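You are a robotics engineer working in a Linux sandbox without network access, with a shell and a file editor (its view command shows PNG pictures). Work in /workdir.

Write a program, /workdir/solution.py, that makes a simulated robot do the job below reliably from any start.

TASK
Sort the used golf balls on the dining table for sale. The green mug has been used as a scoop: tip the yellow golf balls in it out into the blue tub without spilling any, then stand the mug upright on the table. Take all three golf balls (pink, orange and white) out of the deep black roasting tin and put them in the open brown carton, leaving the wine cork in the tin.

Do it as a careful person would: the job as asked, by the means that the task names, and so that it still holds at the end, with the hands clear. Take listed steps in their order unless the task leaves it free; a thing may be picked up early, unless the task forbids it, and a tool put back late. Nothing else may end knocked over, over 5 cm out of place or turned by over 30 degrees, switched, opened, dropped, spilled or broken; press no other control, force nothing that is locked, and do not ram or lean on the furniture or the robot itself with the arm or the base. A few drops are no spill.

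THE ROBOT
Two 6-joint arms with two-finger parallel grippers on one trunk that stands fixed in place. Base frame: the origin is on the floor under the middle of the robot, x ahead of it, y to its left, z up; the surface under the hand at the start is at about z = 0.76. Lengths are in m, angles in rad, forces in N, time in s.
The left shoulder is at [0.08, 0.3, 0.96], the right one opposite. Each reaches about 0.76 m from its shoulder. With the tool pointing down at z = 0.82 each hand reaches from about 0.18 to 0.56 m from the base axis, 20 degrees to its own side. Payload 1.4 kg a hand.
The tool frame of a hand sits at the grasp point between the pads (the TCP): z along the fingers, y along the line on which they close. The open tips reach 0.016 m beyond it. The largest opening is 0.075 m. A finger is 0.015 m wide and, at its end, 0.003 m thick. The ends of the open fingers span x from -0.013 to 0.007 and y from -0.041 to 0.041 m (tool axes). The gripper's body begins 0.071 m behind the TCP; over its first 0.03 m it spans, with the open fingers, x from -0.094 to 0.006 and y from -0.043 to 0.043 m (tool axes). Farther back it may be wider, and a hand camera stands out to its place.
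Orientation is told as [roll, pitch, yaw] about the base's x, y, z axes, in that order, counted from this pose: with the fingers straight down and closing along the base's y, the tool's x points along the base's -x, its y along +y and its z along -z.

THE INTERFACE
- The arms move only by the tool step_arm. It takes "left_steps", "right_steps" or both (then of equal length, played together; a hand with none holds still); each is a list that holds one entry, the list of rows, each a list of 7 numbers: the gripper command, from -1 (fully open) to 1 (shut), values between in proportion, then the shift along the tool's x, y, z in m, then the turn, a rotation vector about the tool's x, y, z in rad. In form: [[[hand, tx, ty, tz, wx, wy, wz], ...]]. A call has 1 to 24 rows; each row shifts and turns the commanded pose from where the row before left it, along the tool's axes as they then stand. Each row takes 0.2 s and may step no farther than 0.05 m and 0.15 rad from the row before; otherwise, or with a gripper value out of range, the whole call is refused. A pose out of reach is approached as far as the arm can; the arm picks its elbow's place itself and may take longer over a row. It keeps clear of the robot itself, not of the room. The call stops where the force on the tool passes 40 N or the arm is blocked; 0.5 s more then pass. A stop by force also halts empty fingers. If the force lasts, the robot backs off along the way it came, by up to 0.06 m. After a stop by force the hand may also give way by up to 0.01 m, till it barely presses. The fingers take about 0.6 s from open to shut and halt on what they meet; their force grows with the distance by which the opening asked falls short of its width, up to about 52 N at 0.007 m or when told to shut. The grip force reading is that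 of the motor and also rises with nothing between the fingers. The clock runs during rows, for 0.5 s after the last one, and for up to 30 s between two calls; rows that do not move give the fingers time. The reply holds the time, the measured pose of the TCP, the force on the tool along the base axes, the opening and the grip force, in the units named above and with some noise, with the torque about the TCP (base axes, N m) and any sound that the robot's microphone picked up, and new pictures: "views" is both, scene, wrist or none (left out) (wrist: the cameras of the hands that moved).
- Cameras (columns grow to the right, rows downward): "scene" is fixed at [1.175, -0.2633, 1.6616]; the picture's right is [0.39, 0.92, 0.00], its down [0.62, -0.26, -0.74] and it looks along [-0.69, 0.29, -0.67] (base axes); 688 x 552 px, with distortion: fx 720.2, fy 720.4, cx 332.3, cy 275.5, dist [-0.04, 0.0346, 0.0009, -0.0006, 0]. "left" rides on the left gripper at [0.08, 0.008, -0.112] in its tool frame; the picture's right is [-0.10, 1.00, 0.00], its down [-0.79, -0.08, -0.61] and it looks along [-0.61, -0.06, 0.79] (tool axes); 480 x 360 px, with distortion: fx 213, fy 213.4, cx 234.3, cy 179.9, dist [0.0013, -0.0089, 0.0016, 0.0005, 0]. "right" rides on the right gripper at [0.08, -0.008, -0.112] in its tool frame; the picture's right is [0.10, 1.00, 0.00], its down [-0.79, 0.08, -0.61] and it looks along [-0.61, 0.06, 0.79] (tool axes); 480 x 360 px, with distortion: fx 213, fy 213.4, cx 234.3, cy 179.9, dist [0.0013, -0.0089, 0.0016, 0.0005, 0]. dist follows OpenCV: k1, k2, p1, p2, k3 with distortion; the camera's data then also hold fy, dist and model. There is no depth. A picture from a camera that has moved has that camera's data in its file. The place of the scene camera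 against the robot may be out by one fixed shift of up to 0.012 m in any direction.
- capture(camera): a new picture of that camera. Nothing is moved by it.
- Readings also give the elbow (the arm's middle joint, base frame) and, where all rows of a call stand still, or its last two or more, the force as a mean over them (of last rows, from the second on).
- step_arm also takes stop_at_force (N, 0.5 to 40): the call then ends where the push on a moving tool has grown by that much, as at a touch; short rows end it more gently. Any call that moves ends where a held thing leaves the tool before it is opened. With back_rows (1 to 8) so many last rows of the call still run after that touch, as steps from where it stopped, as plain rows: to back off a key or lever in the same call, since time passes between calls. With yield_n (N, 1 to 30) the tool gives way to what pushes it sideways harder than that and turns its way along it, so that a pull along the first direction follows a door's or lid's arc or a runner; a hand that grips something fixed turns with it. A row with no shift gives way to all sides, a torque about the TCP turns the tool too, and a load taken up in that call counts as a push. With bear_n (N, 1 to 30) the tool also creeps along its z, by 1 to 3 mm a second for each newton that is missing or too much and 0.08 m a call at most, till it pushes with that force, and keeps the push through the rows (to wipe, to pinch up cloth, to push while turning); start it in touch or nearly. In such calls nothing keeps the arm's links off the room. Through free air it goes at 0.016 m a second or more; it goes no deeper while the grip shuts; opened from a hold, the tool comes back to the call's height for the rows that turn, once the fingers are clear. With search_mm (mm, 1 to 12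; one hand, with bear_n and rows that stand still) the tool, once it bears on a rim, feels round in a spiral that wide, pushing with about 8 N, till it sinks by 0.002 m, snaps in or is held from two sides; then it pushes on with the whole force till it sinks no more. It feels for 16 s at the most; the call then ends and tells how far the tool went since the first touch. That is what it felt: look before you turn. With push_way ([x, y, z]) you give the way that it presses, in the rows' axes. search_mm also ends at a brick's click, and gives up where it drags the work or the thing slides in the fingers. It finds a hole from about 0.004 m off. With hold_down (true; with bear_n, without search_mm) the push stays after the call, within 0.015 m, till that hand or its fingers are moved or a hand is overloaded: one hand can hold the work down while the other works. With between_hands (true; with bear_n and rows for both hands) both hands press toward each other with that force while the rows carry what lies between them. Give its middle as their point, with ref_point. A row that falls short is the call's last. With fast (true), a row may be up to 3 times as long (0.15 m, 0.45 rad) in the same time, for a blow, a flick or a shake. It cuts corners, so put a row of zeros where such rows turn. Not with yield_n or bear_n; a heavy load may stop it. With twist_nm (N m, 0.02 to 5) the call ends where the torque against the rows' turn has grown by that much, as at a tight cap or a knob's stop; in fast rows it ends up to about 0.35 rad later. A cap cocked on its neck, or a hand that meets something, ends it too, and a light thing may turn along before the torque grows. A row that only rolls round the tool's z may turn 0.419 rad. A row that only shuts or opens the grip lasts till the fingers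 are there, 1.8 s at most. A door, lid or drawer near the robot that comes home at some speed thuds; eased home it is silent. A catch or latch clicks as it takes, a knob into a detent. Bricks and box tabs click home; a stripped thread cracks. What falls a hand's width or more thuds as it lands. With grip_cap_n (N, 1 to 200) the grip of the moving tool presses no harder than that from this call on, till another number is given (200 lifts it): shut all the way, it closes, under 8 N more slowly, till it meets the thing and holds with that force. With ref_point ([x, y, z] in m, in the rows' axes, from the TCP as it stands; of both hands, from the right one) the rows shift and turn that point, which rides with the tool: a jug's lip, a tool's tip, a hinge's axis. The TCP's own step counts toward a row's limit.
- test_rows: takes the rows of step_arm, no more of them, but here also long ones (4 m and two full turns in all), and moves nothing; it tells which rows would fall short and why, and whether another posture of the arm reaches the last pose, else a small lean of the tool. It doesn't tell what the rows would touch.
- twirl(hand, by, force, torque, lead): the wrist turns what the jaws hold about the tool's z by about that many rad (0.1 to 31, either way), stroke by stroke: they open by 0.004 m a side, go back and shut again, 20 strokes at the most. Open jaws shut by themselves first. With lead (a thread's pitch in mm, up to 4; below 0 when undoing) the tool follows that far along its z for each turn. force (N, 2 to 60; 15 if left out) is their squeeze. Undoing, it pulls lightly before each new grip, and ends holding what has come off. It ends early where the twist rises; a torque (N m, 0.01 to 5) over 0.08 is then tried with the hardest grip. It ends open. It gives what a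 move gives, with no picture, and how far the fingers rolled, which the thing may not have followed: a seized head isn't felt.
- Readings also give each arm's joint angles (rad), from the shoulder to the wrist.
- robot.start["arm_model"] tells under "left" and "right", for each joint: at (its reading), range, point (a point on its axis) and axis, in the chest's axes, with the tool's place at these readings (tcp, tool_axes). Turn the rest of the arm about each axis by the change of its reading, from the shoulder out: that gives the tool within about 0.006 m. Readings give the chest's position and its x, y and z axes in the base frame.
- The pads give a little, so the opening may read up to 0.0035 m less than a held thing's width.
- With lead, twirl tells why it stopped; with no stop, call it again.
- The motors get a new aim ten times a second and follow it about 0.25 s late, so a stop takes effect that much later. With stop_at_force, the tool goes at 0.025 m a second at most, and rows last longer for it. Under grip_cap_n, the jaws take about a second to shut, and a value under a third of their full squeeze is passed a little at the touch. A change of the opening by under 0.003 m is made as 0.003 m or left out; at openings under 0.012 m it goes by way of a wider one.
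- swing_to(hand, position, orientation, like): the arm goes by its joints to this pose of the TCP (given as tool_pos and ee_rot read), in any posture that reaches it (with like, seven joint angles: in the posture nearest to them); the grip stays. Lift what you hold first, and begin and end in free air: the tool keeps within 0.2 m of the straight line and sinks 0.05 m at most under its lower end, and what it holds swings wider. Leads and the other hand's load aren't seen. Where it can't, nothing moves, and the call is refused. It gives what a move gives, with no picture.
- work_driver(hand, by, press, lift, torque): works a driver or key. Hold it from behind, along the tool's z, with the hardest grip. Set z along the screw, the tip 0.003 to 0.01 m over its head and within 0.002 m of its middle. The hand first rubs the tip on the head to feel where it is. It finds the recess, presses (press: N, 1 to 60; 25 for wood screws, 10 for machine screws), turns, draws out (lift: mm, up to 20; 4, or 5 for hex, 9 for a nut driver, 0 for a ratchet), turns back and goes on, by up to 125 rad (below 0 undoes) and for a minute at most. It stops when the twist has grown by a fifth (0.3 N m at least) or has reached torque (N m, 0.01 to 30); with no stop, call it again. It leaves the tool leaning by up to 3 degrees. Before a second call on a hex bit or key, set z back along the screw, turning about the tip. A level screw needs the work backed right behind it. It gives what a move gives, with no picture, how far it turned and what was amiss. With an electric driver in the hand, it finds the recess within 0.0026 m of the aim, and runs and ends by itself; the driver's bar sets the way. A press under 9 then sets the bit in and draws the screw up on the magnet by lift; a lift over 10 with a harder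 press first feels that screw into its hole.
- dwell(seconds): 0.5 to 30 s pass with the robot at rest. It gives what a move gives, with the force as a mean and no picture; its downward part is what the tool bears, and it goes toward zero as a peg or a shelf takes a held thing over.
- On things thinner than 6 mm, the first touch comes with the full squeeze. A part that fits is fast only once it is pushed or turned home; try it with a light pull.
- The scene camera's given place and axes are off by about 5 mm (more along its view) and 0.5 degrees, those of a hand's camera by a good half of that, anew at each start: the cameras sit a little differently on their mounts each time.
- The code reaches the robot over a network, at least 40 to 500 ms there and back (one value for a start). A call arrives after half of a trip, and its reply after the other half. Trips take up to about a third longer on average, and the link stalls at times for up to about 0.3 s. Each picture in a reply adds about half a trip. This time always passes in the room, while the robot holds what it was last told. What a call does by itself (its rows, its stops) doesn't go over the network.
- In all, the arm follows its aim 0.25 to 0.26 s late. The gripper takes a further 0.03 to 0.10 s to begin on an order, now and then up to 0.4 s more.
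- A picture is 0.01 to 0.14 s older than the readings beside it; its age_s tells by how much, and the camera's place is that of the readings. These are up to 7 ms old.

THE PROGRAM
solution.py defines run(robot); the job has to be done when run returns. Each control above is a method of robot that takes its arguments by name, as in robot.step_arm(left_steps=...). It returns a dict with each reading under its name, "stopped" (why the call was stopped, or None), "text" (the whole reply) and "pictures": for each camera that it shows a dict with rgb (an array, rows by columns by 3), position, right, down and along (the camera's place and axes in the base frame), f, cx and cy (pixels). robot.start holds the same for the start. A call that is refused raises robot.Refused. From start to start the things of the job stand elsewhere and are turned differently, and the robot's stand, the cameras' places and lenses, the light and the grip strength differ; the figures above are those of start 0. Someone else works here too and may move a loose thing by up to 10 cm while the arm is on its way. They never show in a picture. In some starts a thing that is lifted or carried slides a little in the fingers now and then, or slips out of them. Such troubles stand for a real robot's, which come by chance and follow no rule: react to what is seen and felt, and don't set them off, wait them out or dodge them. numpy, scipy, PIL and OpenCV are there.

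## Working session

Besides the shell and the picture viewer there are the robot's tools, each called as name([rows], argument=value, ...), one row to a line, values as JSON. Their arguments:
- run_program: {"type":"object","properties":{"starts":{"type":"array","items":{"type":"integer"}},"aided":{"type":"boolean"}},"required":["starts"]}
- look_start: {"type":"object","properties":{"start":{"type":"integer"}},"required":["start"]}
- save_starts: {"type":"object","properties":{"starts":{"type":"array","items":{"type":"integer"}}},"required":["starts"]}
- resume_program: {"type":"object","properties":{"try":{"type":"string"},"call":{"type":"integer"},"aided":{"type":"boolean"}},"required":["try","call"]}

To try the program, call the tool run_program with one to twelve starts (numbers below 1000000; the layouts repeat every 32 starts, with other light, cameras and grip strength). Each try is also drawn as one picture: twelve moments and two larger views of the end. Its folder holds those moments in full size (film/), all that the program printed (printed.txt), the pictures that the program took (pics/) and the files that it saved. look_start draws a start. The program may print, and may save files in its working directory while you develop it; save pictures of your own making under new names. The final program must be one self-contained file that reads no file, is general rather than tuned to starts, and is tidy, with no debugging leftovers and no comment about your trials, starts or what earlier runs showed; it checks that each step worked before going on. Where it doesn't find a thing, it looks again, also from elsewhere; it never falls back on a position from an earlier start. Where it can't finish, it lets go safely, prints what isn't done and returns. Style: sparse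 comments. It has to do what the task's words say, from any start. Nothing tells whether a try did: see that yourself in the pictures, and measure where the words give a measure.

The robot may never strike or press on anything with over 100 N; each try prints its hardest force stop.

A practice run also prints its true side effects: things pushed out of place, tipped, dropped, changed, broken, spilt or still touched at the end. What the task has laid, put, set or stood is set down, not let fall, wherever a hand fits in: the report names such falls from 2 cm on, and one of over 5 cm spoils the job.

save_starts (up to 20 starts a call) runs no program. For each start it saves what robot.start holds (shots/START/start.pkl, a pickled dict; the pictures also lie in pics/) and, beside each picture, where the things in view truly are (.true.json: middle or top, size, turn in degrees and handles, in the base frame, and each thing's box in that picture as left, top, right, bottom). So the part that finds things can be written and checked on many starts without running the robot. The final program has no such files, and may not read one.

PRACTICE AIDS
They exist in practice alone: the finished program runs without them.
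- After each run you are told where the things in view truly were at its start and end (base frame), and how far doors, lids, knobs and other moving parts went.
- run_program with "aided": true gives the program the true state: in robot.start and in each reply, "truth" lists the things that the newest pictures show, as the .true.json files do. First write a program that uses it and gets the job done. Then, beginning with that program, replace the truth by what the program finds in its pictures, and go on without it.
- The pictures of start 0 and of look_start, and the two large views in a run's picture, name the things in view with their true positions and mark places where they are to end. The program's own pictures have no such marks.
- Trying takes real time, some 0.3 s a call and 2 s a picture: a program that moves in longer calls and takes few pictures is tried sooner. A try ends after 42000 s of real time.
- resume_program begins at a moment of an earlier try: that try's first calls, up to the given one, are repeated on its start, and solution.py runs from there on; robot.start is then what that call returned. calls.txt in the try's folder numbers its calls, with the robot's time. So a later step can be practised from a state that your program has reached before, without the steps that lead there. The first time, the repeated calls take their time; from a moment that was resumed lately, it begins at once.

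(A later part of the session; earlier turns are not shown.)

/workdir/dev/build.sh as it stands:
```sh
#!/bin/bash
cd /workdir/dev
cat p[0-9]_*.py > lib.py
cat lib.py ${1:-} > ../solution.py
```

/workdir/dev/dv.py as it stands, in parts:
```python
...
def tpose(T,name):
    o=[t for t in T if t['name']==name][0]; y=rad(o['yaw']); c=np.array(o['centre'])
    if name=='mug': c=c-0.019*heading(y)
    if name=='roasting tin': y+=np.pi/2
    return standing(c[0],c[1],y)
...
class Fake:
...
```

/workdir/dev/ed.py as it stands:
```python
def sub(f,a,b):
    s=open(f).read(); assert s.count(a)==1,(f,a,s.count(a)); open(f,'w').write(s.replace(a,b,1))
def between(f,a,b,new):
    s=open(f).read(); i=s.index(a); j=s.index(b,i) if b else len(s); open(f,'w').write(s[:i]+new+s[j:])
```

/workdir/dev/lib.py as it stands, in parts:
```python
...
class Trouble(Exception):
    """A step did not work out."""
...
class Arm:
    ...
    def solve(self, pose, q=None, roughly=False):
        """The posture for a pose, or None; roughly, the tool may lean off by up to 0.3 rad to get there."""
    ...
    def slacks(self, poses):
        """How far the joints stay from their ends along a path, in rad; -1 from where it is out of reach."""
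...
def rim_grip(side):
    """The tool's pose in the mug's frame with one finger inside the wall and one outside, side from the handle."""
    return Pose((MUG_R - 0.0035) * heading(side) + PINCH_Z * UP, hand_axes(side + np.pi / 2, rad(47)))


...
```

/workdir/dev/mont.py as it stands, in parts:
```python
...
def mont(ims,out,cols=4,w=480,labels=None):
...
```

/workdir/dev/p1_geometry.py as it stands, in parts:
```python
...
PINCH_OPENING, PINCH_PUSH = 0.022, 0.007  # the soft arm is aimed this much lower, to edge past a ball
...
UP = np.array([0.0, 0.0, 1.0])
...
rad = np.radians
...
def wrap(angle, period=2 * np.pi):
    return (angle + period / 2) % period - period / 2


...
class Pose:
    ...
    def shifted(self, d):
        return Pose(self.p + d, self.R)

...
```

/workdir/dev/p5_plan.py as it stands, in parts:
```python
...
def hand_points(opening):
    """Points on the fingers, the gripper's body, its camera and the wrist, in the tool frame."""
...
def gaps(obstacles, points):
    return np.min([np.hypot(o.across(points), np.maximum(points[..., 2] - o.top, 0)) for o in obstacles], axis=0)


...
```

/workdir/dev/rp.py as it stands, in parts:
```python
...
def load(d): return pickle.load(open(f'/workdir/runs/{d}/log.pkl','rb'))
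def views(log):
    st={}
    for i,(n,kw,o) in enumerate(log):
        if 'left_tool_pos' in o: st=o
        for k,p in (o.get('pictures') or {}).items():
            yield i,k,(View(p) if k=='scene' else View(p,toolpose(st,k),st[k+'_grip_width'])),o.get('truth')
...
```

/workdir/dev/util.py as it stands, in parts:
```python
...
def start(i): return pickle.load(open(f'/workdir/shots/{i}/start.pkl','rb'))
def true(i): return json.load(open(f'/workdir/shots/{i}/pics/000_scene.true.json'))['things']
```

run_program(starts=[30006,231119,400002,113,102,70001], aided=true)

```text
start 30006: the program ran to its end; ended at 33 s after 22 calls; force stops 0; side effects: mug is still touched; picture: runs/022_start30006/film.png
truly, at the start (base frame, m): mug middle [0.59, -0.206, 0.807], turned -175.0 degrees; clean-ball tub middle [0.597, 0.019, 0.782], turned 9.0 degrees; muddy golf ball middle [0.609, -0.192, 0.788], turned -71.0 degrees; golf ball middle [0.606, -0.218, 0.822], turned 26.0 degrees; dining table top [0.539, 0.04, 0.76], turned -85.0 degrees; muddy golf ball middle [0.451, 0.233, 0.785], turned -85.0 degrees; sale carton middle [0.472, -0.046, 0.782], turned -85.0 degrees; muddy golf ball middle [0.59, 0.246, 0.785], turned -85.0 degrees; muddy golf ball middle [0.52, 0.24, 0.785], turned -85.0 degrees; roasting tin middle [0.517, 0.239, 0.797], turned -85.0 degrees; wine cork middle [0.636, 0.185, 0.786], turned -85.0 degrees; monoxide detector test button middle [0.682, 0.341, 0.797], slid to -0.0 (shut 0.0, open 0.003); monoxide detector middle [0.711, 0.373, 0.777], turned -85.0 degrees; battery tester middle [0.717, 0.227, 0.777], turned -85.0 degrees; monoxide detector battery flap middle [0.738, 0.376, 0.798], turned to -0.0 degrees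 (shut 0.0, open 120.0); battery tester contact slider middle [0.739, 0.194, 0.801], slid to 0.0 (shut 0.0, open 0.01)
truly, at the end (base frame, m): mug middle [0.594, -0.209, 0.828], turned -173.0 degrees; clean-ball tub middle [0.597, 0.019, 0.782], turned 9.0 degrees; dining table top [0.539, 0.04, 0.76], turned -85.0 degrees; muddy golf ball middle [0.451, 0.233, 0.785], turned -85.0 degrees; sale carton middle [0.472, -0.046, 0.782], turned -85.0 degrees; muddy golf ball middle [0.59, 0.246, 0.785], turned -85.0 degrees; muddy golf ball middle [0.52, 0.24, 0.785], turned -85.0 degrees; food pouch middle [0.787, -0.248, 0.767]; label printer balls button middle [0.83, -0.104, 0.812], slid to -0.0 (shut 0.0, open 0.003); label printer wine button middle [0.827, -0.068, 0.812], slid to -0.0 (shut 0.0, open 0.003); label printer power switch middle [0.863, -0.109, 0.814], turned to -9.0 degrees (shut -9.0, open 9.0); label printer freezer button middle [0.823, -0.032, 0.812], slid to -0.0 (shut 0.0, open 0.003); twenty pence coin middle [0.726, 0.029, 0.765], turned 140.0 degrees; label printer middle [0.823, -0.068, 0.797], turned -85.0 degrees; twenty pence coin middle [0.756, 0.031, 0.765], turned 140.0 degrees; ten pence coin middle [0.723, 0.058, 0.765], turned 157.0 degrees
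truly, parts that move: monoxide detector test button slides from 0 (shut) to 3 (open) mm: -0 at the start, -0 to -0 on the way, -0 at the end; monoxide detector battery flap turns from 0 (shut) to 120 (open) degrees: -0 at the start, -0 to -0 on the way, -0 at the end; battery tester contact slider slides from 0 (shut) to 10 (open) mm: 0 at the start, 0 to 0 on the way, 0 at the end; vacuum sealer start button slides from 0 (shut) to 3 (open) mm: -0 at the start, -0 to -0 on the way, -0 at the end; label printer balls button slides from 0 (shut) to 3 (open) mm: -0 at the start, -0 to -0 on the way, -0 at the end; label printer wine button slides from 0 (shut) to 3 (open) mm: -0 at the start, -0 to -0 on the way, -0 at the end; label printer freezer button slides from 0 (shut) to 3 (open) mm: -0 at the start, -0 to -0 on the way, -0 at the end; label printer power switch turns from -9 (shut) to 9 (open) degrees: -9 at the start, -9 to -9 on the way, -9 at the end
w 21.7 side 154 z 85.3 lean 45 met 0.88 F [-1.7, -0.1, 2.9]
w 7.6 side 156 z 84.6 lean 44 met 0.88 F [-1.8, 0.0, -5.0]
calls 23 real 95 {'step_arm': 75, 'capture': 14}

start 231119: the program ran to its end; ended at 34 s after 20 calls; force stops 0; side effects: mug is still touched; picture: runs/022_start231119/film.png
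truly, at the start (base frame, m): mug middle [0.548, -0.333, 0.807], turned 176.0 degrees; clean-ball tub middle [0.595, -0.151, 0.782], turned -89.0 degrees; muddy golf ball middle [0.57, -0.322, 0.788], turned -81.0 degrees; golf ball middle [0.562, -0.347, 0.822], turned 16.0 degrees; dining table top [0.54, -0.081, 0.76], turned -94.0 degrees; muddy golf ball middle [0.486, 0.124, 0.785], turned -94.0 degrees; sale carton middle [0.459, -0.155, 0.782], turned -94.0 degrees; muddy golf ball middle [0.626, 0.113, 0.785], turned -94.0 degrees; muddy golf ball middle [0.556, 0.118, 0.785], turned -94.0 degrees; roasting tin middle [0.553, 0.118, 0.797], turned -94.0 degrees; monoxide detector test button middle [0.732, 0.191, 0.797], slid to -0.0 (shut 0.0, open 0.003); wine cork middle [0.661, 0.045, 0.786], turned -94.0 degrees; muddy golf ball middle [0.758, 0.359, 0.784], turned -9.0 degrees; monoxide detector middle [0.767, 0.217, 0.777], turned -94.0 degrees; vacuum sealer start button middle [0.676, -0.684, 0.882], slid to -0.0 (shut 0.0, open 0.003); vacuum sealer stop button middle [0.671, -0.743, 0.882], slid to -0.0 (shut 0.0, open 0.003)
truly, at the end (base frame, m): mug middle [0.545, -0.341, 0.825], turned -178.0 degrees; clean-ball tub middle [0.595, -0.151, 0.782], turned -89.0 degrees; dining table top [0.54, -0.081, 0.76], turned -94.0 degrees; muddy golf ball middle [0.486, 0.124, 0.785], turned -94.0 degrees; sale carton middle [0.459, -0.155, 0.782], turned -94.0 degrees; muddy golf ball middle [0.626, 0.113, 0.785], turned -94.0 degrees; muddy golf ball middle [0.556, 0.118, 0.785], turned -94.0 degrees; food pouch middle [0.735, -0.407, 0.767]; label printer balls button middle [0.802, -0.273, 0.812], slid to -0.0 (shut 0.0, open 0.003); label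 printer wine button middle [0.805, -0.237, 0.812], slid to -0.0 (shut 0.0, open 0.003); label printer power switch middle [0.834, -0.284, 0.814], turned to -9.0 degrees (shut -9.0, open 9.0); label printer freezer button middle [0.808, -0.201, 0.812], slid to -0.0 (shut 0.0, open 0.003); twenty pence coin middle [0.722, -0.125, 0.765], turned 130.0 degrees; label printer middle [0.801, -0.237, 0.797], turned -94.0 degrees; twenty pence coin middle [0.752, -0.127, 0.765], turned 130.0 degrees; ten pence coin middle [0.725, -0.095, 0.765], turned 147.0 degrees
truly, parts that move: monoxide detector test button slides from 0 (shut) to 3 (open) mm: -0 at the start, -0 to -0 on the way, -0 at the end; vacuum sealer start button slides from 0 (shut) to 3 (open) mm: -0 at the start, -0 to -0 on the way, -0 at the end; vacuum sealer stop button slides from 0 (shut) to 3 (open) mm: -0 at the start, -0 to -0 on the way, -0 at the end; label printer balls button slides from 0 (shut) to 3 (open) mm: -0 at the start, -0 to -0 on the way, -0 at the end; label printer wine button slides from 0 (shut) to 3 (open) mm: -0 at the start, -0 to -0 on the way, -0 at the end; label printer power switch turns from -9 (shut) to 9 (open) degrees: -9 at the start, -9 to -9 on the way, -9 at the end; label printer freezer button slides from 0 (shut) to 3 (open) mm: -0 at the start, -0 to -0 on the way, -0 at the end
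w 22.1 side 157 z 86.9 lean 47 met 0.85 F [2.3, -2.2, 4.0]
w 6.7 side 158 z 85.9 lean 46 met 0.84 F [-0.2, -0.1, -6.1]
calls 21 real 96 {'step_arm': 74, 'capture': 12}

start 400002: the program ran to its end; ended at 42 s after 22 calls; force stops 0; side effects: mug is still touched; picture: runs/022_start400002/film.png
truly, at the start (base frame, m): mug middle [0.586, -0.249, 0.807], turned -179.0 degrees; clean-ball tub middle [0.619, -0.077, 0.782], turned -94.0 degrees; golf ball middle [0.601, -0.262, 0.822], turned 22.0 degrees; dining table top [0.555, 0.0, 0.76], turned -89.0 degrees; muddy golf ball middle [0.481, 0.199, 0.785], turned -89.0 degrees; sale carton middle [0.481, -0.081, 0.782], turned -89.0 degrees; muddy golf ball middle [0.621, 0.201, 0.785], turned -89.0 degrees; muddy golf ball middle [0.551, 0.2, 0.785], turned -89.0 degrees; roasting tin middle [0.548, 0.2, 0.797], turned -89.0 degrees; wine cork middle [0.662, 0.137, 0.786], turned -89.0 degrees; monoxide detector test button middle [0.72, 0.289, 0.797], slid to -0.0 (shut 0.0, open 0.003); monoxide detector middle [0.752, 0.319, 0.777], turned -89.0 degrees; muddy golf ball middle [0.73, 0.459, 0.784], turned -4.0 degrees; battery tester middle [0.747, 0.172, 0.777], turned -89.0 degrees; monoxide detector battery flap middle [0.779, 0.319, 0.798], turned to -0.0 degrees (shut 0.0, open 120.0); food pouch middle [0.78, -0.306, 0.767]
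truly, at the end (base frame, m): mug middle [0.585, -0.253, 0.823], turned -175.0 degrees; clean-ball tub middle [0.619, -0.077, 0.782], turned -94.0 degrees; golf ball middle [0.601, -0.265, 0.838], turned 34.0 degrees; dining table top [0.555, 0.0, 0.76], turned -89.0 degrees; muddy golf ball middle [0.481, 0.199, 0.785], turned -89.0 degrees; sale carton middle [0.481, -0.081, 0.782], turned -89.0 degrees; muddy golf ball middle [0.621, 0.201, 0.785], turned -89.0 degrees; muddy golf ball middle [0.551, 0.2, 0.785], turned -89.0 degrees; food pouch middle [0.78, -0.306, 0.767]; label printer balls button middle [0.834, -0.166, 0.812], slid to -0.0 (shut 0.0, open 0.003); label printer wine button middle [0.833, -0.13, 0.812], slid to -0.0 (shut 0.0, open 0.003); label printer power switch middle [0.866, -0.173, 0.814], turned to -9.0 degrees (shut -9.0, open 9.0); label printer freezer button middle [0.833, -0.094, 0.812], slid to -0.0 (shut 0.0, open 0.003); twenty pence coin middle [0.74, -0.026, 0.765], turned 135.0 degrees; label printer middle [0.83, -0.13, 0.797], turned -89.0 degrees; twenty pence coin middle [0.77, -0.025, 0.765], turned 135.0 degrees
truly, parts that move: monoxide detector test button slides from 0 (shut) to 3 (open) mm: -0 at the start, -0 to -0 on the way, -0 at the end; monoxide detector battery flap turns from 0 (shut) to 120 (open) degrees: -0 at the start, -0 to -0 on the way, -0 at the end; vacuum sealer start button slides from 0 (shut) to 3 (open) mm: -0 at the start, -0 to -0 on the way, -0 at the end; label printer balls button slides from 0 (shut) to 3 (open) mm: -0 at the start, -0 to -0 on the way, -0 at the end; label printer wine button slides from 0 (shut) to 3 (open) mm: -0 at the start, -0 to -0 on the way, -0 at the end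; label printer freezer button slides from 0 (shut) to 3 (open) mm: -0 at the start, -0 to -0 on the way, -0 at the end; label printer power switch turns from -9 (shut) to 9 (open) degrees: -9 at the start, -9 to -9 on the way, -9 at the end
w 22.0 side 151 z 81.8 lean 46 met 0.87 F [-1.1, 1.5, 2.2]
w 7.2 side 153 z 81.3 lean 44 met 0.88 F [0.4, 0.5, -5.9]
calls 23 real 108 {'step_arm': 80, 'capture': 20}

start 113: the program ran to its end; ended at 39 s after 21 calls; force stops 0; side effects: mug is still touched; picture: runs/022_start113/film.png
truly, at the start (base frame, m): mug middle [0.524, -0.192, 0.807], turned -177.0 degrees; clean-ball tub middle [0.549, -0.037, 0.782], turned 95.0 degrees; muddy golf ball middle [0.544, -0.179, 0.788], turned -74.0 degrees; golf ball middle [0.539, -0.204, 0.822], turned 23.0 degrees; dining table top [0.484, 0.056, 0.76], turned -87.0 degrees; muddy golf ball middle [0.404, 0.253, 0.785], turned -87.0 degrees; sale carton middle [0.399, 0.036, 0.782], turned -87.0 degrees; muddy golf ball middle [0.544, 0.26, 0.785], turned -87.0 degrees; muddy golf ball middle [0.474, 0.256, 0.785], turned -87.0 degrees; roasting tin middle [0.471, 0.256, 0.797], turned -87.0 degrees; wine cork middle [0.587, 0.197, 0.786], turned -87.0 degrees; monoxide detector test button middle [0.64, 0.35, 0.797], slid to -0.0 (shut 0.0, open 0.003); monoxide detector middle [0.671, 0.381, 0.777], turned -87.0 degrees; battery tester middle [0.671, 0.235, 0.777], turned -87.0 degrees; battery tester contact slider middle [0.69, 0.201, 0.801], slid to 0.0 (shut 0.0, open 0.01); monoxide detector battery flap middle [0.698, 0.382, 0.798], turned to -0.0 degrees (shut 0.0, open 120.0)
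truly, at the end (base frame, m): mug middle [0.526, -0.192, 0.821], turned -175.0 degrees; clean-ball tub middle [0.549, -0.037, 0.782], turned 95.0 degrees; muddy golf ball middle [0.546, -0.177, 0.803], turned -74.0 degrees; golf ball middle [0.541, -0.204, 0.836], turned 28.0 degrees; dining table top [0.484, 0.056, 0.76], turned -87.0 degrees; muddy golf ball middle [0.404, 0.253, 0.785], turned -87.0 degrees; sale carton middle [0.399, 0.036, 0.782], turned -87.0 degrees; muddy golf ball middle [0.544, 0.26, 0.785], turned -87.0 degrees; muddy golf ball middle [0.474, 0.256, 0.785], turned -87.0 degrees; food pouch middle [0.719, -0.242, 0.767]; label printer balls button middle [0.769, -0.101, 0.812], slid to -0.0 (shut 0.0, open 0.003); label printer wine button middle [0.767, -0.065, 0.812], slid to -0.0 (shut 0.0, open 0.003); label printer power switch middle [0.801, -0.107, 0.814], turned to -9.0 degrees (shut -9.0, open 9.0); label printer freezer button middle [0.765, -0.029, 0.812], slid to -0.0 (shut 0.0, open 0.003); twenty pence coin middle [0.671, 0.036, 0.765], turned 137.0 degrees; label printer middle [0.763, -0.065, 0.797], turned -87.0 degrees
truly, parts that move: monoxide detector test button slides from 0 (shut) to 3 (open) mm: -0 at the start, -0 to -0 on the way, -0 at the end; battery tester contact slider slides from 0 (shut) to 10 (open) mm: 0 at the start, 0 to 0 on the way, 0 at the end; monoxide detector battery flap turns from 0 (shut) to 120 (open) degrees: -0 at the start, -0 to -0 on the way, -0 at the end; vacuum sealer start button slides from 0 (shut) to 3 (open) mm: -0 at the start, -0 to -0 on the way, -0 at the end; vacuum sealer stop button slides from 0 (shut) to 3 (open) mm: -0 at the start, -0 to -0 on the way, -0 at the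 end; label printer wine button slides from 0 (shut) to 3 (open) mm: -0 at the start, -0 to -0 on the way, -0 at the end; label printer freezer button slides from 0 (shut) to 3 (open) mm: -0 at the start, -0 to -0 on the way, -0 at the end; label printer balls button slides from 0 (shut) to 3 (open) mm: -0 at the start, -0 to -0 on the way, -0 at the end
w 22.0 side 155 z 85.0 lean 45 met 0.85 F [0.2, -0.2, 3.9]
w 7.2 side 156 z 84.8 lean 43 met 0.88 F [0.8, 0.1, -7.1]
calls 22 real 107 {'step_arm': 78, 'capture': 22}

start 102: the program ran to its end; ended at 35 s after 18 calls; force stops 0; side effects: mug is still touched; picture: runs/022_start102/film.png
truly, at the start (base frame, m): mug middle [0.504, -0.33, 0.807], turned 174.0 degrees; clean-ball tub middle [0.555, -0.135, 0.782], turned 89.0 degrees; golf ball middle [0.518, -0.345, 0.822], turned 15.0 degrees; dining table top [0.502, -0.079, 0.76], turned -96.0 degrees; muddy golf ball middle [0.453, 0.127, 0.785], turned -96.0 degrees; sale carton middle [0.42, -0.151, 0.782], turned -96.0 degrees; muddy golf ball middle [0.592, 0.113, 0.785], turned -96.0 degrees; muddy golf ball middle [0.522, 0.12, 0.785], turned -96.0 degrees; roasting tin middle [0.519, 0.121, 0.797], turned -96.0 degrees; monoxide detector test button middle [0.7, 0.189, 0.797], slid to -0.0 (shut 0.0, open 0.003); vacuum sealer start button middle [0.624, -0.684, 0.882], slid to -0.0 (shut 0.0, open 0.003); muddy golf ball middle [0.73, 0.357, 0.784], turned -10.0 degrees; monoxide detector middle [0.735, 0.215, 0.777], turned -96.0 degrees; wine cork middle [0.625, 0.045, 0.786], turned -96.0 degrees; vacuum sealer stop button middle [0.618, -0.744, 0.882], slid to -0.0 (shut 0.0, open 0.003); monoxide detector battery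 flap middle [0.762, 0.212, 0.798], turned to -0.0 degrees (shut 0.0, open 120.0)
truly, at the end (base frame, m): mug middle [0.503, -0.332, 0.825], turned 175.0 degrees; clean-ball tub middle [0.555, -0.135, 0.782], turned 89.0 degrees; muddy golf ball middle [0.453, 0.127, 0.785], turned -96.0 degrees; sale carton middle [0.42, -0.151, 0.782], turned -96.0 degrees; muddy golf ball middle [0.592, 0.113, 0.785], turned -96.0 degrees; muddy golf ball middle [0.522, 0.12, 0.785], turned -96.0 degrees; food pouch middle [0.69, -0.409, 0.767]; label printer balls button middle [0.76, -0.276, 0.812], slid to -0.0 (shut 0.0, open 0.003); label printer wine button middle [0.763, -0.241, 0.812], slid to -0.0 (shut 0.0, open 0.003); label printer power switch middle [0.791, -0.288, 0.814], turned to -9.0 degrees (shut -9.0, open 9.0); label printer freezer button middle [0.767, -0.205, 0.812], slid to -0.0 (shut 0.0, open 0.003); twenty pence coin middle [0.683, -0.126, 0.765], turned 129.0 degrees; label printer middle [0.76, -0.24, 0.797], turned -96.0 degrees; twenty pence coin middle [0.713, -0.129, 0.765], turned 129.0 degrees; ten pence coin middle [0.686, -0.097, 0.765], turned 146.0 degrees; fifty pence coin middle [0.743, -0.132, 0.765], turned -154.0 degrees
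truly, parts that move: monoxide detector test button slides from 0 (shut) to 3 (open) mm: -0 at the start, -0 to -0 on the way, -0 at the end; vacuum sealer start button slides from 0 (shut) to 3 (open) mm: -0 at the start, -0 to -0 on the way, -0 at the end; vacuum sealer stop button slides from 0 (shut) to 3 (open) mm: -0 at the start, -0 to -0 on the way, -0 at the end; monoxide detector battery flap turns from 0 (shut) to 120 (open) degrees: -0 at the start, -0 to -0 on the way, -0 at the end; label printer balls button slides from 0 (shut) to 3 (open) mm: -0 at the start, -0 to -0 on the way, -0 at the end; label printer wine button slides from 0 (shut) to 3 (open) mm: -0 at the start, -0 to -0 on the way, -0 at the end; label printer power switch turns from -9 (shut) to 9 (open) degrees: -9 at the start, -9 to -9 on the way, -9 at the end; label printer freezer button slides from 0 (shut) to 3 (open) mm: -0 at the start, -0 to -0 on the way, -0 at the end
w 21.9 side 152 z 79.1 lean 45 met 0.86 F [-0.3, 0.7, 3.6]
w 9.0 side 154 z 78.2 lean 44 met 0.85 F [0.0, 0.7, -6.7]
calls 19 real 95 {'step_arm': 73, 'capture': 17}

start 70001: the program ran to its end; ended at 39 s after 23 calls; force stops 0; side effects: mug is still touched; picture: runs/022_start70001/film.png
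truly, at the start (base frame, m): mug middle [0.524, -0.192, 0.807], turned -177.0 degrees; clean-ball tub middle [0.549, -0.037, 0.782], turned 95.0 degrees; golf ball middle [0.539, -0.204, 0.822], turned 23.0 degrees; dining table top [0.484, 0.056, 0.76], turned -87.0 degrees; muddy golf ball middle [0.404, 0.253, 0.785], turned -87.0 degrees; sale carton middle [0.399, 0.036, 0.782], turned -87.0 degrees; muddy golf ball middle [0.544, 0.26, 0.785], turned -87.0 degrees; muddy golf ball middle [0.474, 0.256, 0.785], turned -87.0 degrees; roasting tin middle [0.471, 0.256, 0.797], turned -87.0 degrees; wine cork middle [0.587, 0.197, 0.786], turned -87.0 degrees; monoxide detector test button middle [0.64, 0.35, 0.797], slid to -0.0 (shut 0.0, open 0.003); monoxide detector middle [0.671, 0.381, 0.777], turned -87.0 degrees; battery tester middle [0.671, 0.235, 0.777], turned -87.0 degrees; battery tester contact slider middle [0.69, 0.201, 0.801], slid to 0.0 (shut 0.0, open 0.01); monoxide detector battery flap middle [0.698, 0.382, 0.798], turned to -0.0 degrees (shut 0.0, open 120.0); pound coin middle [0.666, 0.125, 0.765], turned -145.0 degrees
truly, at the end (base frame, m): mug middle [0.525, -0.197, 0.826], turned -174.0 degrees; clean-ball tub middle [0.549, -0.037, 0.782], turned 95.0 degrees; golf ball middle [0.541, -0.209, 0.841], turned 22.0 degrees; dining table top [0.484, 0.056, 0.76], turned -87.0 degrees; muddy golf ball middle [0.404, 0.253, 0.785], turned -87.0 degrees; sale carton middle [0.399, 0.036, 0.782], turned -87.0 degrees; muddy golf ball middle [0.544, 0.26, 0.785], turned -87.0 degrees; muddy golf ball middle [0.474, 0.256, 0.785], turned -87.0 degrees; food pouch middle [0.719, -0.242, 0.767]; label printer balls button middle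 [0.769, -0.101, 0.812], slid to -0.0 (shut 0.0, open 0.003); label printer wine button middle [0.767, -0.065, 0.812], slid to -0.0 (shut 0.0, open 0.003); label printer power switch middle [0.801, -0.107, 0.814], turned to -9.0 degrees (shut -9.0, open 9.0); label printer freezer button middle [0.765, -0.029, 0.812], slid to -0.0 (shut 0.0, open 0.003); twenty pence coin middle [0.671, 0.036, 0.765], turned 137.0 degrees; label printer middle [0.763, -0.065, 0.797], turned -87.0 degrees; roasting tin middle [0.471, 0.256, 0.797], turned -87.0 degrees
truly, parts that move: monoxide detector test button slides from 0 (shut) to 3 (open) mm: -0 at the start, -0 to -0 on the way, -0 at the end; battery tester contact slider slides from 0 (shut) to 10 (open) mm: 0 at the start, 0 to 0 on the way, 0 at the end; monoxide detector battery flap turns from 0 (shut) to 120 (open) degrees: -0 at the start, -0 to -0 on the way, -0 at the end; vacuum sealer start button slides from 0 (shut) to 3 (open) mm: -0 at the start, -0 to -0 on the way, -0 at the end; vacuum sealer stop button slides from 0 (shut) to 3 (open) mm: -0 at the start, -0 to -0 on the way, -0 at the end; label printer balls button slides from 0 (shut) to 3 (open) mm: -0 at the start, -0 to -0 on the way, -0 at the end; label printer wine button slides from 0 (shut) to 3 (open) mm: -0 at the start, -0 to -0 on the way, -0 at the end; label printer freezer button slides from 0 (shut) to 3 (open) mm: -0 at the start, -0 to -0 on the way, -0 at the end
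w 22.3 side 153 z 83.7 lean 45 met 0.85 F [1.3, -0.7, 3.0]
w 7.6 side 154 z 83.0 lean 44 met 0.86 F [0.3, 0.6, -6.1]
calls 24 real 107 {'step_arm': 81, 'capture': 13}
```

```bash
cd /workdir/dev; cat t42.py
```

```text
from rp import *
from multiprocessing import Pool
CASES=[(145,43),(160,43),(170,43),(185,40)]
def one(i):
    st=start(i); T=true(i); A=Arm(Fake(st),'right'); P={k:tpose(T,n) for k,n in NAMES.items() if any(t['name']==n for t in T)}
    obs=[Obstacle(BOXES[k],P[k],k=='tub') for k in BOXES if k in P]; out=[]
    for side,lean in CASES:
        g=rim_grip(rad(side)); held=Pose(g.p+.003*UP,hand_axes(rad(side+90-7),rad(lean))).inv()
        ok=A.reaches([(P['mug']@rim_grip(rad(side-5))).shifted(dz*UP) for dz in (.08,0)])
        try: m=plan_pour(A,P['tub'],held,obs)
        except Trouble as e: out.append([np.nan]*8); continue
        poses=pour_poses(A,P['tub'],m,held,obs,.014); sl=A.slacks([p@held.inv() for p in poses])
        lip=[(p@ring(MUG_R,MUG_H))[:,2].min()-TABLE for p in poses]
        out.append([ok,np.degrees(m[0]),np.degrees(m[1]),m[2]*1e3,sl[:-1].min(),lip[5]*1e3,lip[7]*1e3,lip[8]*1e3])
    return out
with Pool(2) as p: R=np.array(p.map(one,range(32)))
for k,c in enumerate(CASES): print(c,np.isnan(R[:,k,0]).sum()); print(np.nanpercentile(R[:,k],[0,50,100],axis=0).round(2))
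```

```bash
cd /workdir/dev; sed -i 's/^CASES=.*/CASES=[(153,145),(150,150),(158,155),(161,160),(165,165)]/; s/for side,lean in CASES:/for side,plan in CASES:/; s/hand_axes(rad(side+90-7),rad(lean))/hand_axes(rad(plan+90),rad(44))/; s/rim_grip(rad(side-5))/rim_grip(rad(plan))/' t42.py; time python3 t42.py
```

```text
(153, 145) 0
[[ 1.   20.   15.    0.    0.21 74.91 62.58 57.3 ]
 [ 1.   20.   35.    0.    0.29 76.28 62.72 57.76]
 [ 1.   60.   45.   24.    0.31 89.02 78.8  73.5 ]]
(150, 150) 0
[[ 0.   20.   15.    0.    0.19 74.73 62.61 57.38]
 [ 1.   30.   35.    0.    0.29 78.05 63.39 57.65]
 [ 1.   40.   35.   24.    0.42 88.86 79.12 73.83]]
(158, 155) 0
[[ 0.   20.   15.    0.    0.21 74.75 62.44 57.47]
 [ 1.   30.   35.    0.    0.3  78.46 63.96 60.34]
 [ 1.   40.   45.   24.    0.43 94.05 84.55 78.21]]
(161, 160) 0
[[ 0.   20.   15.    0.    0.2  74.84 62.68 57.23]
 [ 1.   30.   35.    0.    0.32 78.61 66.49 62.9 ]
 [ 1.   40.   45.   24.    0.43 99.64 87.87 83.  ]]
(165, 165) 0
[[  0.    20.    15.     0.     0.14  75.41  62.62  57.08]
 [  0.5   30.    35.     0.     0.33  81.08  70.29  66.74]
 [  1.    40.    45.    24.     0.43 101.73  90.23  85.02]]
real	0m40.361s
user	1m16.546s
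sys	0m0.172s
```

```bash
cd /workdir/dev; cat > t49.py <<'E'
from rp import *
R=[]
for i in range(32):
    st=start(i); T=true(i); A=Arm(Fake(st),'right'); m=tpose(T,'mug')
    row=[A.slacks([(m@rim_grip(rad(s))).shifted(dz*UP) for dz in (.06,0)]).min() for s in (145,150,155,160,165)]
    q=A.solve(m@rim_grip(rad(145)))
    print(i,m.p[:2].round(2),np.round(row,2),np.minimum(q-A.low,A.high-q).round(2))
E
python3 t49.py
```

```text
0 [ 0.54 -0.24] [0.86 0.82 0.73 0.6  0.45] [2.52 1.33 1.18 1.16 0.86 1.22]
1 [ 0.56 -0.34] [ 0.77  0.64  0.49  0.31 -1.  ] [2.3  1.21 0.95 0.97 0.81 1.08]
2 [ 0.6  -0.25] [ 0.48  0.26 -1.   -1.   -1.  ] [2.5  1.05 0.65 0.89 0.84 1.17]
3 [ 0.58 -0.23] [ 0.81  0.7   0.55  0.36 -1.  ] [2.53 1.2  0.94 1.08 0.88 1.26]
4 [ 0.55 -0.24] [0.83 0.75 0.61 0.46 0.28] [2.51 1.27 1.07 1.06 0.83 1.15]
5 [ 0.55 -0.25] [0.86 0.82 0.72 0.59 0.43] [2.49 1.31 1.15 1.15 0.86 1.22]
6 [ 0.52 -0.33] [0.81 0.77 0.64 0.5  0.35] [2.3  1.36 1.22 1.08 0.81 1.08]
7 [ 0.54 -0.21] [0.9  0.86 0.82 0.7  0.56] [2.58 1.35 1.22 1.24 0.9  1.3 ]
8 [ 0.58 -0.2 ] [ 0.8   0.68  0.53  0.33 -1.  ] [2.59 1.19 0.92 1.07 0.88 1.26]
9 [ 0.56 -0.27] [0.88 0.84 0.75 0.62 0.46] [2.45 1.31 1.15 1.17 0.88 1.26]
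10 [ 0.6  -0.23] [ 0.66  0.51  0.32 -1.   -1.  ] [2.53 1.12 0.8  1.01 0.88 1.25]
11 [ 0.6 -0.2] [ 0.51  0.31 -1.   -1.   -1.  ] [2.59 1.06 0.68 0.92 0.85 1.2 ]
12 [ 0.55 -0.28] [0.88 0.83 0.77 0.63 0.49] [2.43 1.33 1.19 1.19 0.88 1.25]
13 [ 0.52 -0.31] [0.82 0.78 0.69 0.56 0.42] [2.34 1.39 1.28 1.13 0.82 1.11]
14 [ 0.51 -0.31] [0.81 0.78 0.68 0.55 0.41] [2.35 1.4  1.28 1.12 0.81 1.1 ]
15 [ 0.57 -0.33] [ 0.73  0.59  0.42  0.17 -1.  ] [2.32 1.18 0.89 0.93 0.8  1.07]
16 [ 0.56 -0.21] [0.87 0.81 0.68 0.53 0.35] [2.58 1.25 1.04 1.12 0.87 1.24]
17 [ 0.54 -0.19] [0.88 0.84 0.76 0.62 0.47] [2.61 1.32 1.16 1.18 0.88 1.26]
18 [ 0.55 -0.23] [0.9  0.85 0.81 0.68 0.54] [2.54 1.34 1.2  1.22 0.9  1.3 ]
19 [ 0.57 -0.28] [ 0.77  0.64  0.48  0.26 -1.  ] [2.43 1.19 0.91 0.97 0.82 1.11]
20 [ 0.56 -0.23] [0.87 0.82 0.69 0.54 0.37] [2.53 1.27 1.07 1.12 0.87 1.23]
21 [ 0.57 -0.28] [0.86 0.77 0.63 0.47 0.25] [2.44 1.24 1.01 1.08 0.86 1.21]
22 [ 0.61 -0.2 ] [ 0.37  0.05 -1.   -1.   -1.  ] [2.58 1.   0.57 0.86 0.85 1.19]
23 [ 0.57 -0.26] [ 0.74  0.6   0.42  0.13 -1.  ] [2.47 1.17 0.87 0.95 0.82 1.12]
24 [ 0.58 -0.22] [0.82 0.71 0.57 0.39 0.05] [2.55 1.2  0.95 1.11 0.9  1.29]
25 [ 0.56 -0.24] [0.85 0.76 0.63 0.47 0.28] [2.5  1.25 1.03 1.08 0.85 1.19]
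26 [ 0.52 -0.35] [0.8  0.72 0.59 0.45 0.3 ] [2.25 1.34 1.18 1.04 0.8  1.05]
27 [ 0.6  -0.18] [ 0.4   0.13 -1.   -1.   -1.  ] [2.62 1.02 0.59 0.87 0.85 1.19]
28 [ 0.58 -0.25] [ 0.78  0.66  0.5   0.28 -1.  ] [2.49 1.18 0.91 1.04 0.86 1.22]
29 [ 0.56 -0.17] [0.87 0.77 0.64 0.48 0.25] [2.65 1.23 1.01 1.1  0.87 1.25]
30 [ 0.55 -0.23] [0.9  0.85 0.79 0.66 0.52] [2.54 1.32 1.16 1.21 0.9  1.3 ]
31 [ 0.59 -0.13] [ 0.57  0.41  0.15 -1.   -1.  ] [2.72 1.08 0.72 1.02 0.91 1.32]
```

```bash
cd /workdir/dev; python3 - <<'E'
from ed import *
between('p5_plan.py','''    for side in rad(np.arange(55, 311, 10)):''','''    if not options:
        raise Trouble("the mug is out of reach")''','''    for side in rad(np.arange(55, 311, 5)):
        poses = [(mug @ rim_grip(side)).shifted(dz * UP) for dz in (0.07, 0.0)]
        slack = min(*arm.slacks(poses), 0.3)
        if slack > 0.1:
            room = min(gaps(obstacles, poses[1] @ hand_points(PINCH_OPENING)).min(), 0.015)
            crowding = sum(max(rad(65) - abs(wrap(side - other)), 0) for other in shunned)
            options.append((5 * crowding + abs(side - rad(155)) - slack - 300 * room, side))
''')
E
./build.sh x.py
```

```text
(no output)
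```

run_program(starts=[30006,231119,113,70001], aided=true)

```text
start 30006: the program ran to its end; ended at 34 s after 23 calls; force stops 0; side effects: mug is still touched; picture: runs/023_start30006/film.png
truly, at the start (base frame, m): mug middle [0.59, -0.206, 0.807], turned -175.0 degrees; clean-ball tub middle [0.597, 0.019, 0.782], turned 9.0 degrees; muddy golf ball middle [0.609, -0.192, 0.788], turned -71.0 degrees; golf ball middle [0.606, -0.218, 0.822], turned 26.0 degrees; dining table top [0.539, 0.04, 0.76], turned -85.0 degrees; muddy golf ball middle [0.451, 0.233, 0.785], turned -85.0 degrees; sale carton middle [0.472, -0.046, 0.782], turned -85.0 degrees; muddy golf ball middle [0.59, 0.246, 0.785], turned -85.0 degrees; muddy golf ball middle [0.52, 0.24, 0.785], turned -85.0 degrees; roasting tin middle [0.517, 0.239, 0.797], turned -85.0 degrees; wine cork middle [0.636, 0.185, 0.786], turned -85.0 degrees; monoxide detector test button middle [0.682, 0.341, 0.797], slid to -0.0 (shut 0.0, open 0.003); monoxide detector middle [0.711, 0.373, 0.777], turned -85.0 degrees; battery tester middle [0.717, 0.227, 0.777], turned -85.0 degrees; monoxide detector battery flap middle [0.738, 0.376, 0.798], turned to -0.0 degrees (shut 0.0, open 120.0); battery tester contact slider middle [0.739, 0.194, 0.801], slid to 0.0 (shut 0.0, open 0.01)
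truly, at the end (base frame, m): mug middle [0.593, -0.21, 0.827], turned -172.0 degrees; clean-ball tub middle [0.597, 0.019, 0.782], turned 9.0 degrees; dining table top [0.539, 0.04, 0.76], turned -85.0 degrees; muddy golf ball middle [0.451, 0.233, 0.785], turned -85.0 degrees; sale carton middle [0.472, -0.046, 0.782], turned -85.0 degrees; muddy golf ball middle [0.59, 0.246, 0.785], turned -85.0 degrees; muddy golf ball middle [0.52, 0.24, 0.785], turned -85.0 degrees; food pouch middle [0.787, -0.248, 0.767]; label printer balls button middle [0.83, -0.104, 0.812], slid to -0.0 (shut 0.0, open 0.003); label printer wine button middle [0.827, -0.068, 0.812], slid to -0.0 (shut 0.0, open 0.003); label printer power switch middle [0.863, -0.109, 0.814], turned to -9.0 degrees (shut -9.0, open 9.0); label printer freezer button middle [0.823, -0.032, 0.812], slid to -0.0 (shut 0.0, open 0.003); twenty pence coin middle [0.726, 0.029, 0.765], turned 140.0 degrees; label printer middle [0.823, -0.068, 0.797], turned -85.0 degrees; twenty pence coin middle [0.756, 0.031, 0.765], turned 140.0 degrees; ten pence coin middle [0.723, 0.058, 0.765], turned 157.0 degrees
truly, parts that move: monoxide detector test button slides from 0 (shut) to 3 (open) mm: -0 at the start, -0 to -0 on the way, -0 at the end; monoxide detector battery flap turns from 0 (shut) to 120 (open) degrees: -0 at the start, -0 to -0 on the way, -0 at the end; battery tester contact slider slides from 0 (shut) to 10 (open) mm: 0 at the start, 0 to 0 on the way, 0 at the end; vacuum sealer start button slides from 0 (shut) to 3 (open) mm: -0 at the start, -0 to -0 on the way, -0 at the end; label printer balls button slides from 0 (shut) to 3 (open) mm: -0 at the start, -0 to -0 on the way, -0 at the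 end; label printer wine button slides from 0 (shut) to 3 (open) mm: -0 at the start, -0 to -0 on the way, -0 at the end; label printer freezer button slides from 0 (shut) to 3 (open) mm: -0 at the start, -0 to -0 on the way, -0 at the end; label printer power switch turns from -9 (shut) to 9 (open) degrees: -9 at the start, -9 to -9 on the way, -9 at the end
w 21.9 side 153 z 86.4 lean 45 met 0.88 F [1.0, 0.1, 2.9]
w 7.3 side 154 z 86.3 lean 45 met 0.90 F [10.8, -0.5, -4.8]
calls 24 real 92 {'step_arm': 71, 'capture': 14}

start 231119: the program ran to its end; ended at 37 s after 22 calls; force stops 0; side effects: mug is still touched; picture: runs/023_start231119/film.png
truly, at the start (base frame, m): mug middle [0.548, -0.333, 0.807], turned 176.0 degrees; clean-ball tub middle [0.595, -0.151, 0.782], turned -89.0 degrees; muddy golf ball middle [0.57, -0.322, 0.788], turned -81.0 degrees; golf ball middle [0.562, -0.347, 0.822], turned 16.0 degrees; dining table top [0.54, -0.081, 0.76], turned -94.0 degrees; muddy golf ball middle [0.486, 0.124, 0.785], turned -94.0 degrees; sale carton middle [0.459, -0.155, 0.782], turned -94.0 degrees; muddy golf ball middle [0.626, 0.113, 0.785], turned -94.0 degrees; muddy golf ball middle [0.556, 0.118, 0.785], turned -94.0 degrees; roasting tin middle [0.553, 0.118, 0.797], turned -94.0 degrees; monoxide detector test button middle [0.732, 0.191, 0.797], slid to -0.0 (shut 0.0, open 0.003); wine cork middle [0.661, 0.045, 0.786], turned -94.0 degrees; muddy golf ball middle [0.758, 0.359, 0.784], turned -9.0 degrees; monoxide detector middle [0.767, 0.217, 0.777], turned -94.0 degrees; vacuum sealer start button middle [0.676, -0.684, 0.882], slid to -0.0 (shut 0.0, open 0.003); vacuum sealer stop button middle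 [0.671, -0.743, 0.882], slid to -0.0 (shut 0.0, open 0.003)
truly, at the end (base frame, m): mug middle [0.545, -0.342, 0.824], turned -175.0 degrees; clean-ball tub middle [0.595, -0.151, 0.782], turned -89.0 degrees; golf ball middle [0.567, -0.353, 0.839], turned 26.0 degrees; dining table top [0.54, -0.081, 0.76], turned -94.0 degrees; muddy golf ball middle [0.486, 0.124, 0.785], turned -94.0 degrees; sale carton middle [0.459, -0.155, 0.782], turned -94.0 degrees; muddy golf ball middle [0.626, 0.113, 0.785], turned -94.0 degrees; muddy golf ball middle [0.556, 0.118, 0.785], turned -94.0 degrees; food pouch middle [0.735, -0.407, 0.767]; label printer balls button middle [0.802, -0.273, 0.812], slid to -0.0 (shut 0.0, open 0.003); label printer wine button middle [0.805, -0.237, 0.812], slid to -0.0 (shut 0.0, open 0.003); label printer power switch middle [0.834, -0.284, 0.814], turned to -9.0 degrees (shut -9.0, open 9.0); label printer freezer button middle [0.808, -0.201, 0.812], slid to -0.0 (shut 0.0, open 0.003); twenty pence coin middle [0.722, -0.125, 0.765], turned 130.0 degrees; label printer middle [0.801, -0.237, 0.797], turned -94.0 degrees; twenty pence coin middle [0.752, -0.127, 0.765], turned 130.0 degrees
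truly, parts that move: monoxide detector test button slides from 0 (shut) to 3 (open) mm: -0 at the start, -0 to -0 on the way, -0 at the end; vacuum sealer start button slides from 0 (shut) to 3 (open) mm: -0 at the start, -0 to -0 on the way, -0 at the end; vacuum sealer stop button slides from 0 (shut) to 3 (open) mm: -0 at the start, -0 to -0 on the way, -0 at the end; label printer balls button slides from 0 (shut) to 3 (open) mm: -0 at the start, -0 to -0 on the way, -0 at the end; label printer wine button slides from 0 (shut) to 3 (open) mm: -0 at the start, -0 to -0 on the way, -0 at the end; label printer power switch turns from -9 (shut) to 9 (open) degrees: -9 at the start, -9 to -9 on the way, -9 at the end; label printer freezer button slides from 0 (shut) to 3 (open) mm: -0 at the start, -0 to -0 on the way, -0 at the end; label printer roll cover turns from 0 (shut) to 100 (open) degrees: -0 at the start, -0 to -0 on the way, -0 at the end
w 22.1 side 162 z 86.8 lean 46 met 0.90 F [-1.6, 1.1, 3.4]
w 7.1 side 164 z 85.8 lean 45 met 0.83 F [1.0, 0.9, -5.3]
calls 23 real 98 {'step_arm': 79, 'capture': 11}

start 113: the program ran to its end; ended at 38 s after 20 calls; force stops 0; side effects: mug is still touched; picture: runs/023_start113/film.png
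truly, at the start (base frame, m): mug middle [0.524, -0.192, 0.807], turned -177.0 degrees; clean-ball tub middle [0.549, -0.037, 0.782], turned 95.0 degrees; muddy golf ball middle [0.544, -0.179, 0.788], turned -74.0 degrees; golf ball middle [0.539, -0.204, 0.822], turned 23.0 degrees; dining table top [0.484, 0.056, 0.76], turned -87.0 degrees; muddy golf ball middle [0.404, 0.253, 0.785], turned -87.0 degrees; sale carton middle [0.399, 0.036, 0.782], turned -87.0 degrees; muddy golf ball middle [0.544, 0.26, 0.785], turned -87.0 degrees; muddy golf ball middle [0.474, 0.256, 0.785], turned -87.0 degrees; roasting tin middle [0.471, 0.256, 0.797], turned -87.0 degrees; wine cork middle [0.587, 0.197, 0.786], turned -87.0 degrees; monoxide detector test button middle [0.64, 0.35, 0.797], slid to -0.0 (shut 0.0, open 0.003); monoxide detector middle [0.671, 0.381, 0.777], turned -87.0 degrees; battery tester middle [0.671, 0.235, 0.777], turned -87.0 degrees; battery tester contact slider middle [0.69, 0.201, 0.801], slid to 0.0 (shut 0.0, open 0.01); monoxide detector battery flap middle [0.698, 0.382, 0.798], turned to -0.0 degrees (shut 0.0, open 120.0)
truly, at the end (base frame, m): mug middle [0.524, -0.199, 0.819], turned -170.0 degrees; clean-ball tub middle [0.549, -0.037, 0.782], turned 95.0 degrees; muddy golf ball middle [0.537, -0.183, 0.801], turned -48.0 degrees; golf ball middle [0.546, -0.208, 0.834], turned 118.0 degrees; dining table top [0.484, 0.056, 0.76], turned -87.0 degrees; muddy golf ball middle [0.404, 0.253, 0.785], turned -87.0 degrees; sale carton middle [0.399, 0.036, 0.782], turned -87.0 degrees; muddy golf ball middle [0.544, 0.26, 0.785], turned -87.0 degrees; muddy golf ball middle [0.474, 0.256, 0.785], turned -87.0 degrees;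 food pouch middle [0.719, -0.242, 0.767]; label printer balls button middle [0.769, -0.101, 0.812], slid to -0.0 (shut 0.0, open 0.003); label printer wine button middle [0.767, -0.065, 0.812], slid to -0.0 (shut 0.0, open 0.003); label printer power switch middle [0.801, -0.107, 0.814], turned to -9.0 degrees (shut -9.0, open 9.0); label printer freezer button middle [0.765, -0.029, 0.812], slid to -0.0 (shut 0.0, open 0.003); twenty pence coin middle [0.671, 0.036, 0.765], turned 137.0 degrees; label printer middle [0.763, -0.065, 0.797], turned -87.0 degrees
truly, parts that move: monoxide detector test button slides from 0 (shut) to 3 (open) mm: -0 at the start, -0 to -0 on the way, -0 at the end; battery tester contact slider slides from 0 (shut) to 10 (open) mm: 0 at the start, 0 to 0 on the way, 0 at the end; monoxide detector battery flap turns from 0 (shut) to 120 (open) degrees: -0 at the start, -0 to -0 on the way, -0 at the end; vacuum sealer start button slides from 0 (shut) to 3 (open) mm: -0 at the start, -0 to -0 on the way, -0 at the end; vacuum sealer stop button slides from 0 (shut) to 3 (open) mm: -0 at the start, -0 to -0 on the way, -0 at the end; label printer wine button slides from 0 (shut) to 3 (open) mm: -0 at the start, -0 to -0 on the way, -0 at the end; label printer freezer button slides from 0 (shut) to 3 (open) mm: -0 at the start, -0 to -0 on the way, -0 at the end; label printer balls button slides from 0 (shut) to 3 (open) mm: -0 at the start, -0 to -0 on the way, -0 at the end
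w 22.0 side 162 z 84.2 lean 45 met 0.89 F [-0.4, 0.1, 4.6]
w 8.4 side 165 z 82.4 lean 43 met 0.85 F [0.8, 0.5, -5.6]
calls 21 real 93 {'step_arm': 67, 'capture': 20}

start 70001: the program ran to its end; ended at 39 s after 23 calls; force stops 0; side effects: mug is still touched; picture: runs/023_start70001/film.png
truly, at the start (base frame, m): mug middle [0.524, -0.192, 0.807], turned -177.0 degrees; clean-ball tub middle [0.549, -0.037, 0.782], turned 95.0 degrees; golf ball middle [0.539, -0.204, 0.822], turned 23.0 degrees; dining table top [0.484, 0.056, 0.76], turned -87.0 degrees; muddy golf ball middle [0.404, 0.253, 0.785], turned -87.0 degrees; sale carton middle [0.399, 0.036, 0.782], turned -87.0 degrees; muddy golf ball middle [0.544, 0.26, 0.785], turned -87.0 degrees; muddy golf ball middle [0.474, 0.256, 0.785], turned -87.0 degrees; roasting tin middle [0.471, 0.256, 0.797], turned -87.0 degrees; wine cork middle [0.587, 0.197, 0.786], turned -87.0 degrees; monoxide detector test button middle [0.64, 0.35, 0.797], slid to -0.0 (shut 0.0, open 0.003); monoxide detector middle [0.671, 0.381, 0.777], turned -87.0 degrees; battery tester middle [0.671, 0.235, 0.777], turned -87.0 degrees; battery tester contact slider middle [0.69, 0.201, 0.801], slid to 0.0 (shut 0.0, open 0.01); monoxide detector battery flap middle [0.698, 0.382, 0.798], turned to -0.0 degrees (shut 0.0, open 120.0); pound coin middle [0.666, 0.125, 0.765], turned -145.0 degrees
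truly, at the end (base frame, m): mug middle [0.526, -0.197, 0.824], turned -172.0 degrees; clean-ball tub middle [0.549, -0.037, 0.782], turned 95.0 degrees; golf ball middle [0.542, -0.209, 0.839], turned 37.0 degrees; dining table top [0.484, 0.056, 0.76], turned -87.0 degrees; muddy golf ball middle [0.404, 0.253, 0.785], turned -87.0 degrees; sale carton middle [0.399, 0.036, 0.782], turned -87.0 degrees; muddy golf ball middle [0.544, 0.26, 0.785], turned -87.0 degrees; muddy golf ball middle [0.474, 0.256, 0.785], turned -87.0 degrees; food pouch middle [0.719, -0.242, 0.767]; label printer balls button middle [0.769, -0.101, 0.812], slid to -0.0 (shut 0.0, open 0.003); label printer wine button middle [0.767, -0.065, 0.812], slid to -0.0 (shut 0.0, open 0.003); label printer power switch middle [0.801, -0.107, 0.814], turned to -9.0 degrees (shut -9.0, open 9.0); label printer freezer button middle [0.765, -0.029, 0.812], slid to -0.0 (shut 0.0, open 0.003); twenty pence coin middle [0.671, 0.036, 0.765], turned 137.0 degrees; label printer middle [0.763, -0.065, 0.797], turned -87.0 degrees; roasting tin middle [0.471, 0.256, 0.797], turned -87.0 degrees
truly, parts that move: monoxide detector test button slides from 0 (shut) to 3 (open) mm: -0 at the start, -0 to -0 on the way, -0 at the end; battery tester contact slider slides from 0 (shut) to 10 (open) mm: 0 at the start, 0 to 0 on the way, 0 at the end; monoxide detector battery flap turns from 0 (shut) to 120 (open) degrees: -0 at the start, -0 to -0 on the way, -0 at the end; vacuum sealer start button slides from 0 (shut) to 3 (open) mm: -0 at the start, -0 to -0 on the way, -0 at the end; vacuum sealer stop button slides from 0 (shut) to 3 (open) mm: -0 at the start, -0 to -0 on the way, -0 at the end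; label printer balls button slides from 0 (shut) to 3 (open) mm: -0 at the start, -0 to -0 on the way, -0 at the end; label printer wine button slides from 0 (shut) to 3 (open) mm: -0 at the start, -0 to -0 on the way, -0 at the end; label printer power switch turns from -9 (shut) to 9 (open) degrees: -9 at the start, -9 to -9 on the way, -9 at the end
w 22.3 side 161 z 84.4 lean 45 met 0.89 F [0.0, -0.8, 3.6]
w 8.0 side 164 z 81.6 lean 43 met 0.86 F [3.1, 0.6, -6.4]
calls 24 real 103 {'step_arm': 77, 'capture': 13}
```

```bash
cd /workdir/dev; cat > t50.py <<'E'
from rp import *
ims=[];labs=[]
for d in sys.argv[1:]:
    V=[(i,v) for i,k,v,T in views(load(d)) if k=='right'][-2:]
    for i,v in V: ims.append(cv2.resize(v.rgb[60:300,110:350,::-1].astype('uint8'),None,fx=3,fy=3,interpolation=cv2.INTER_CUBIC)); labs.append(f'{d} {i}')
mont(ims,'m.png',4,480,labs)
E
python3 t50.py 023_start231119 022_start102 023_start113 023_start30006
```

```text
(no output)
```

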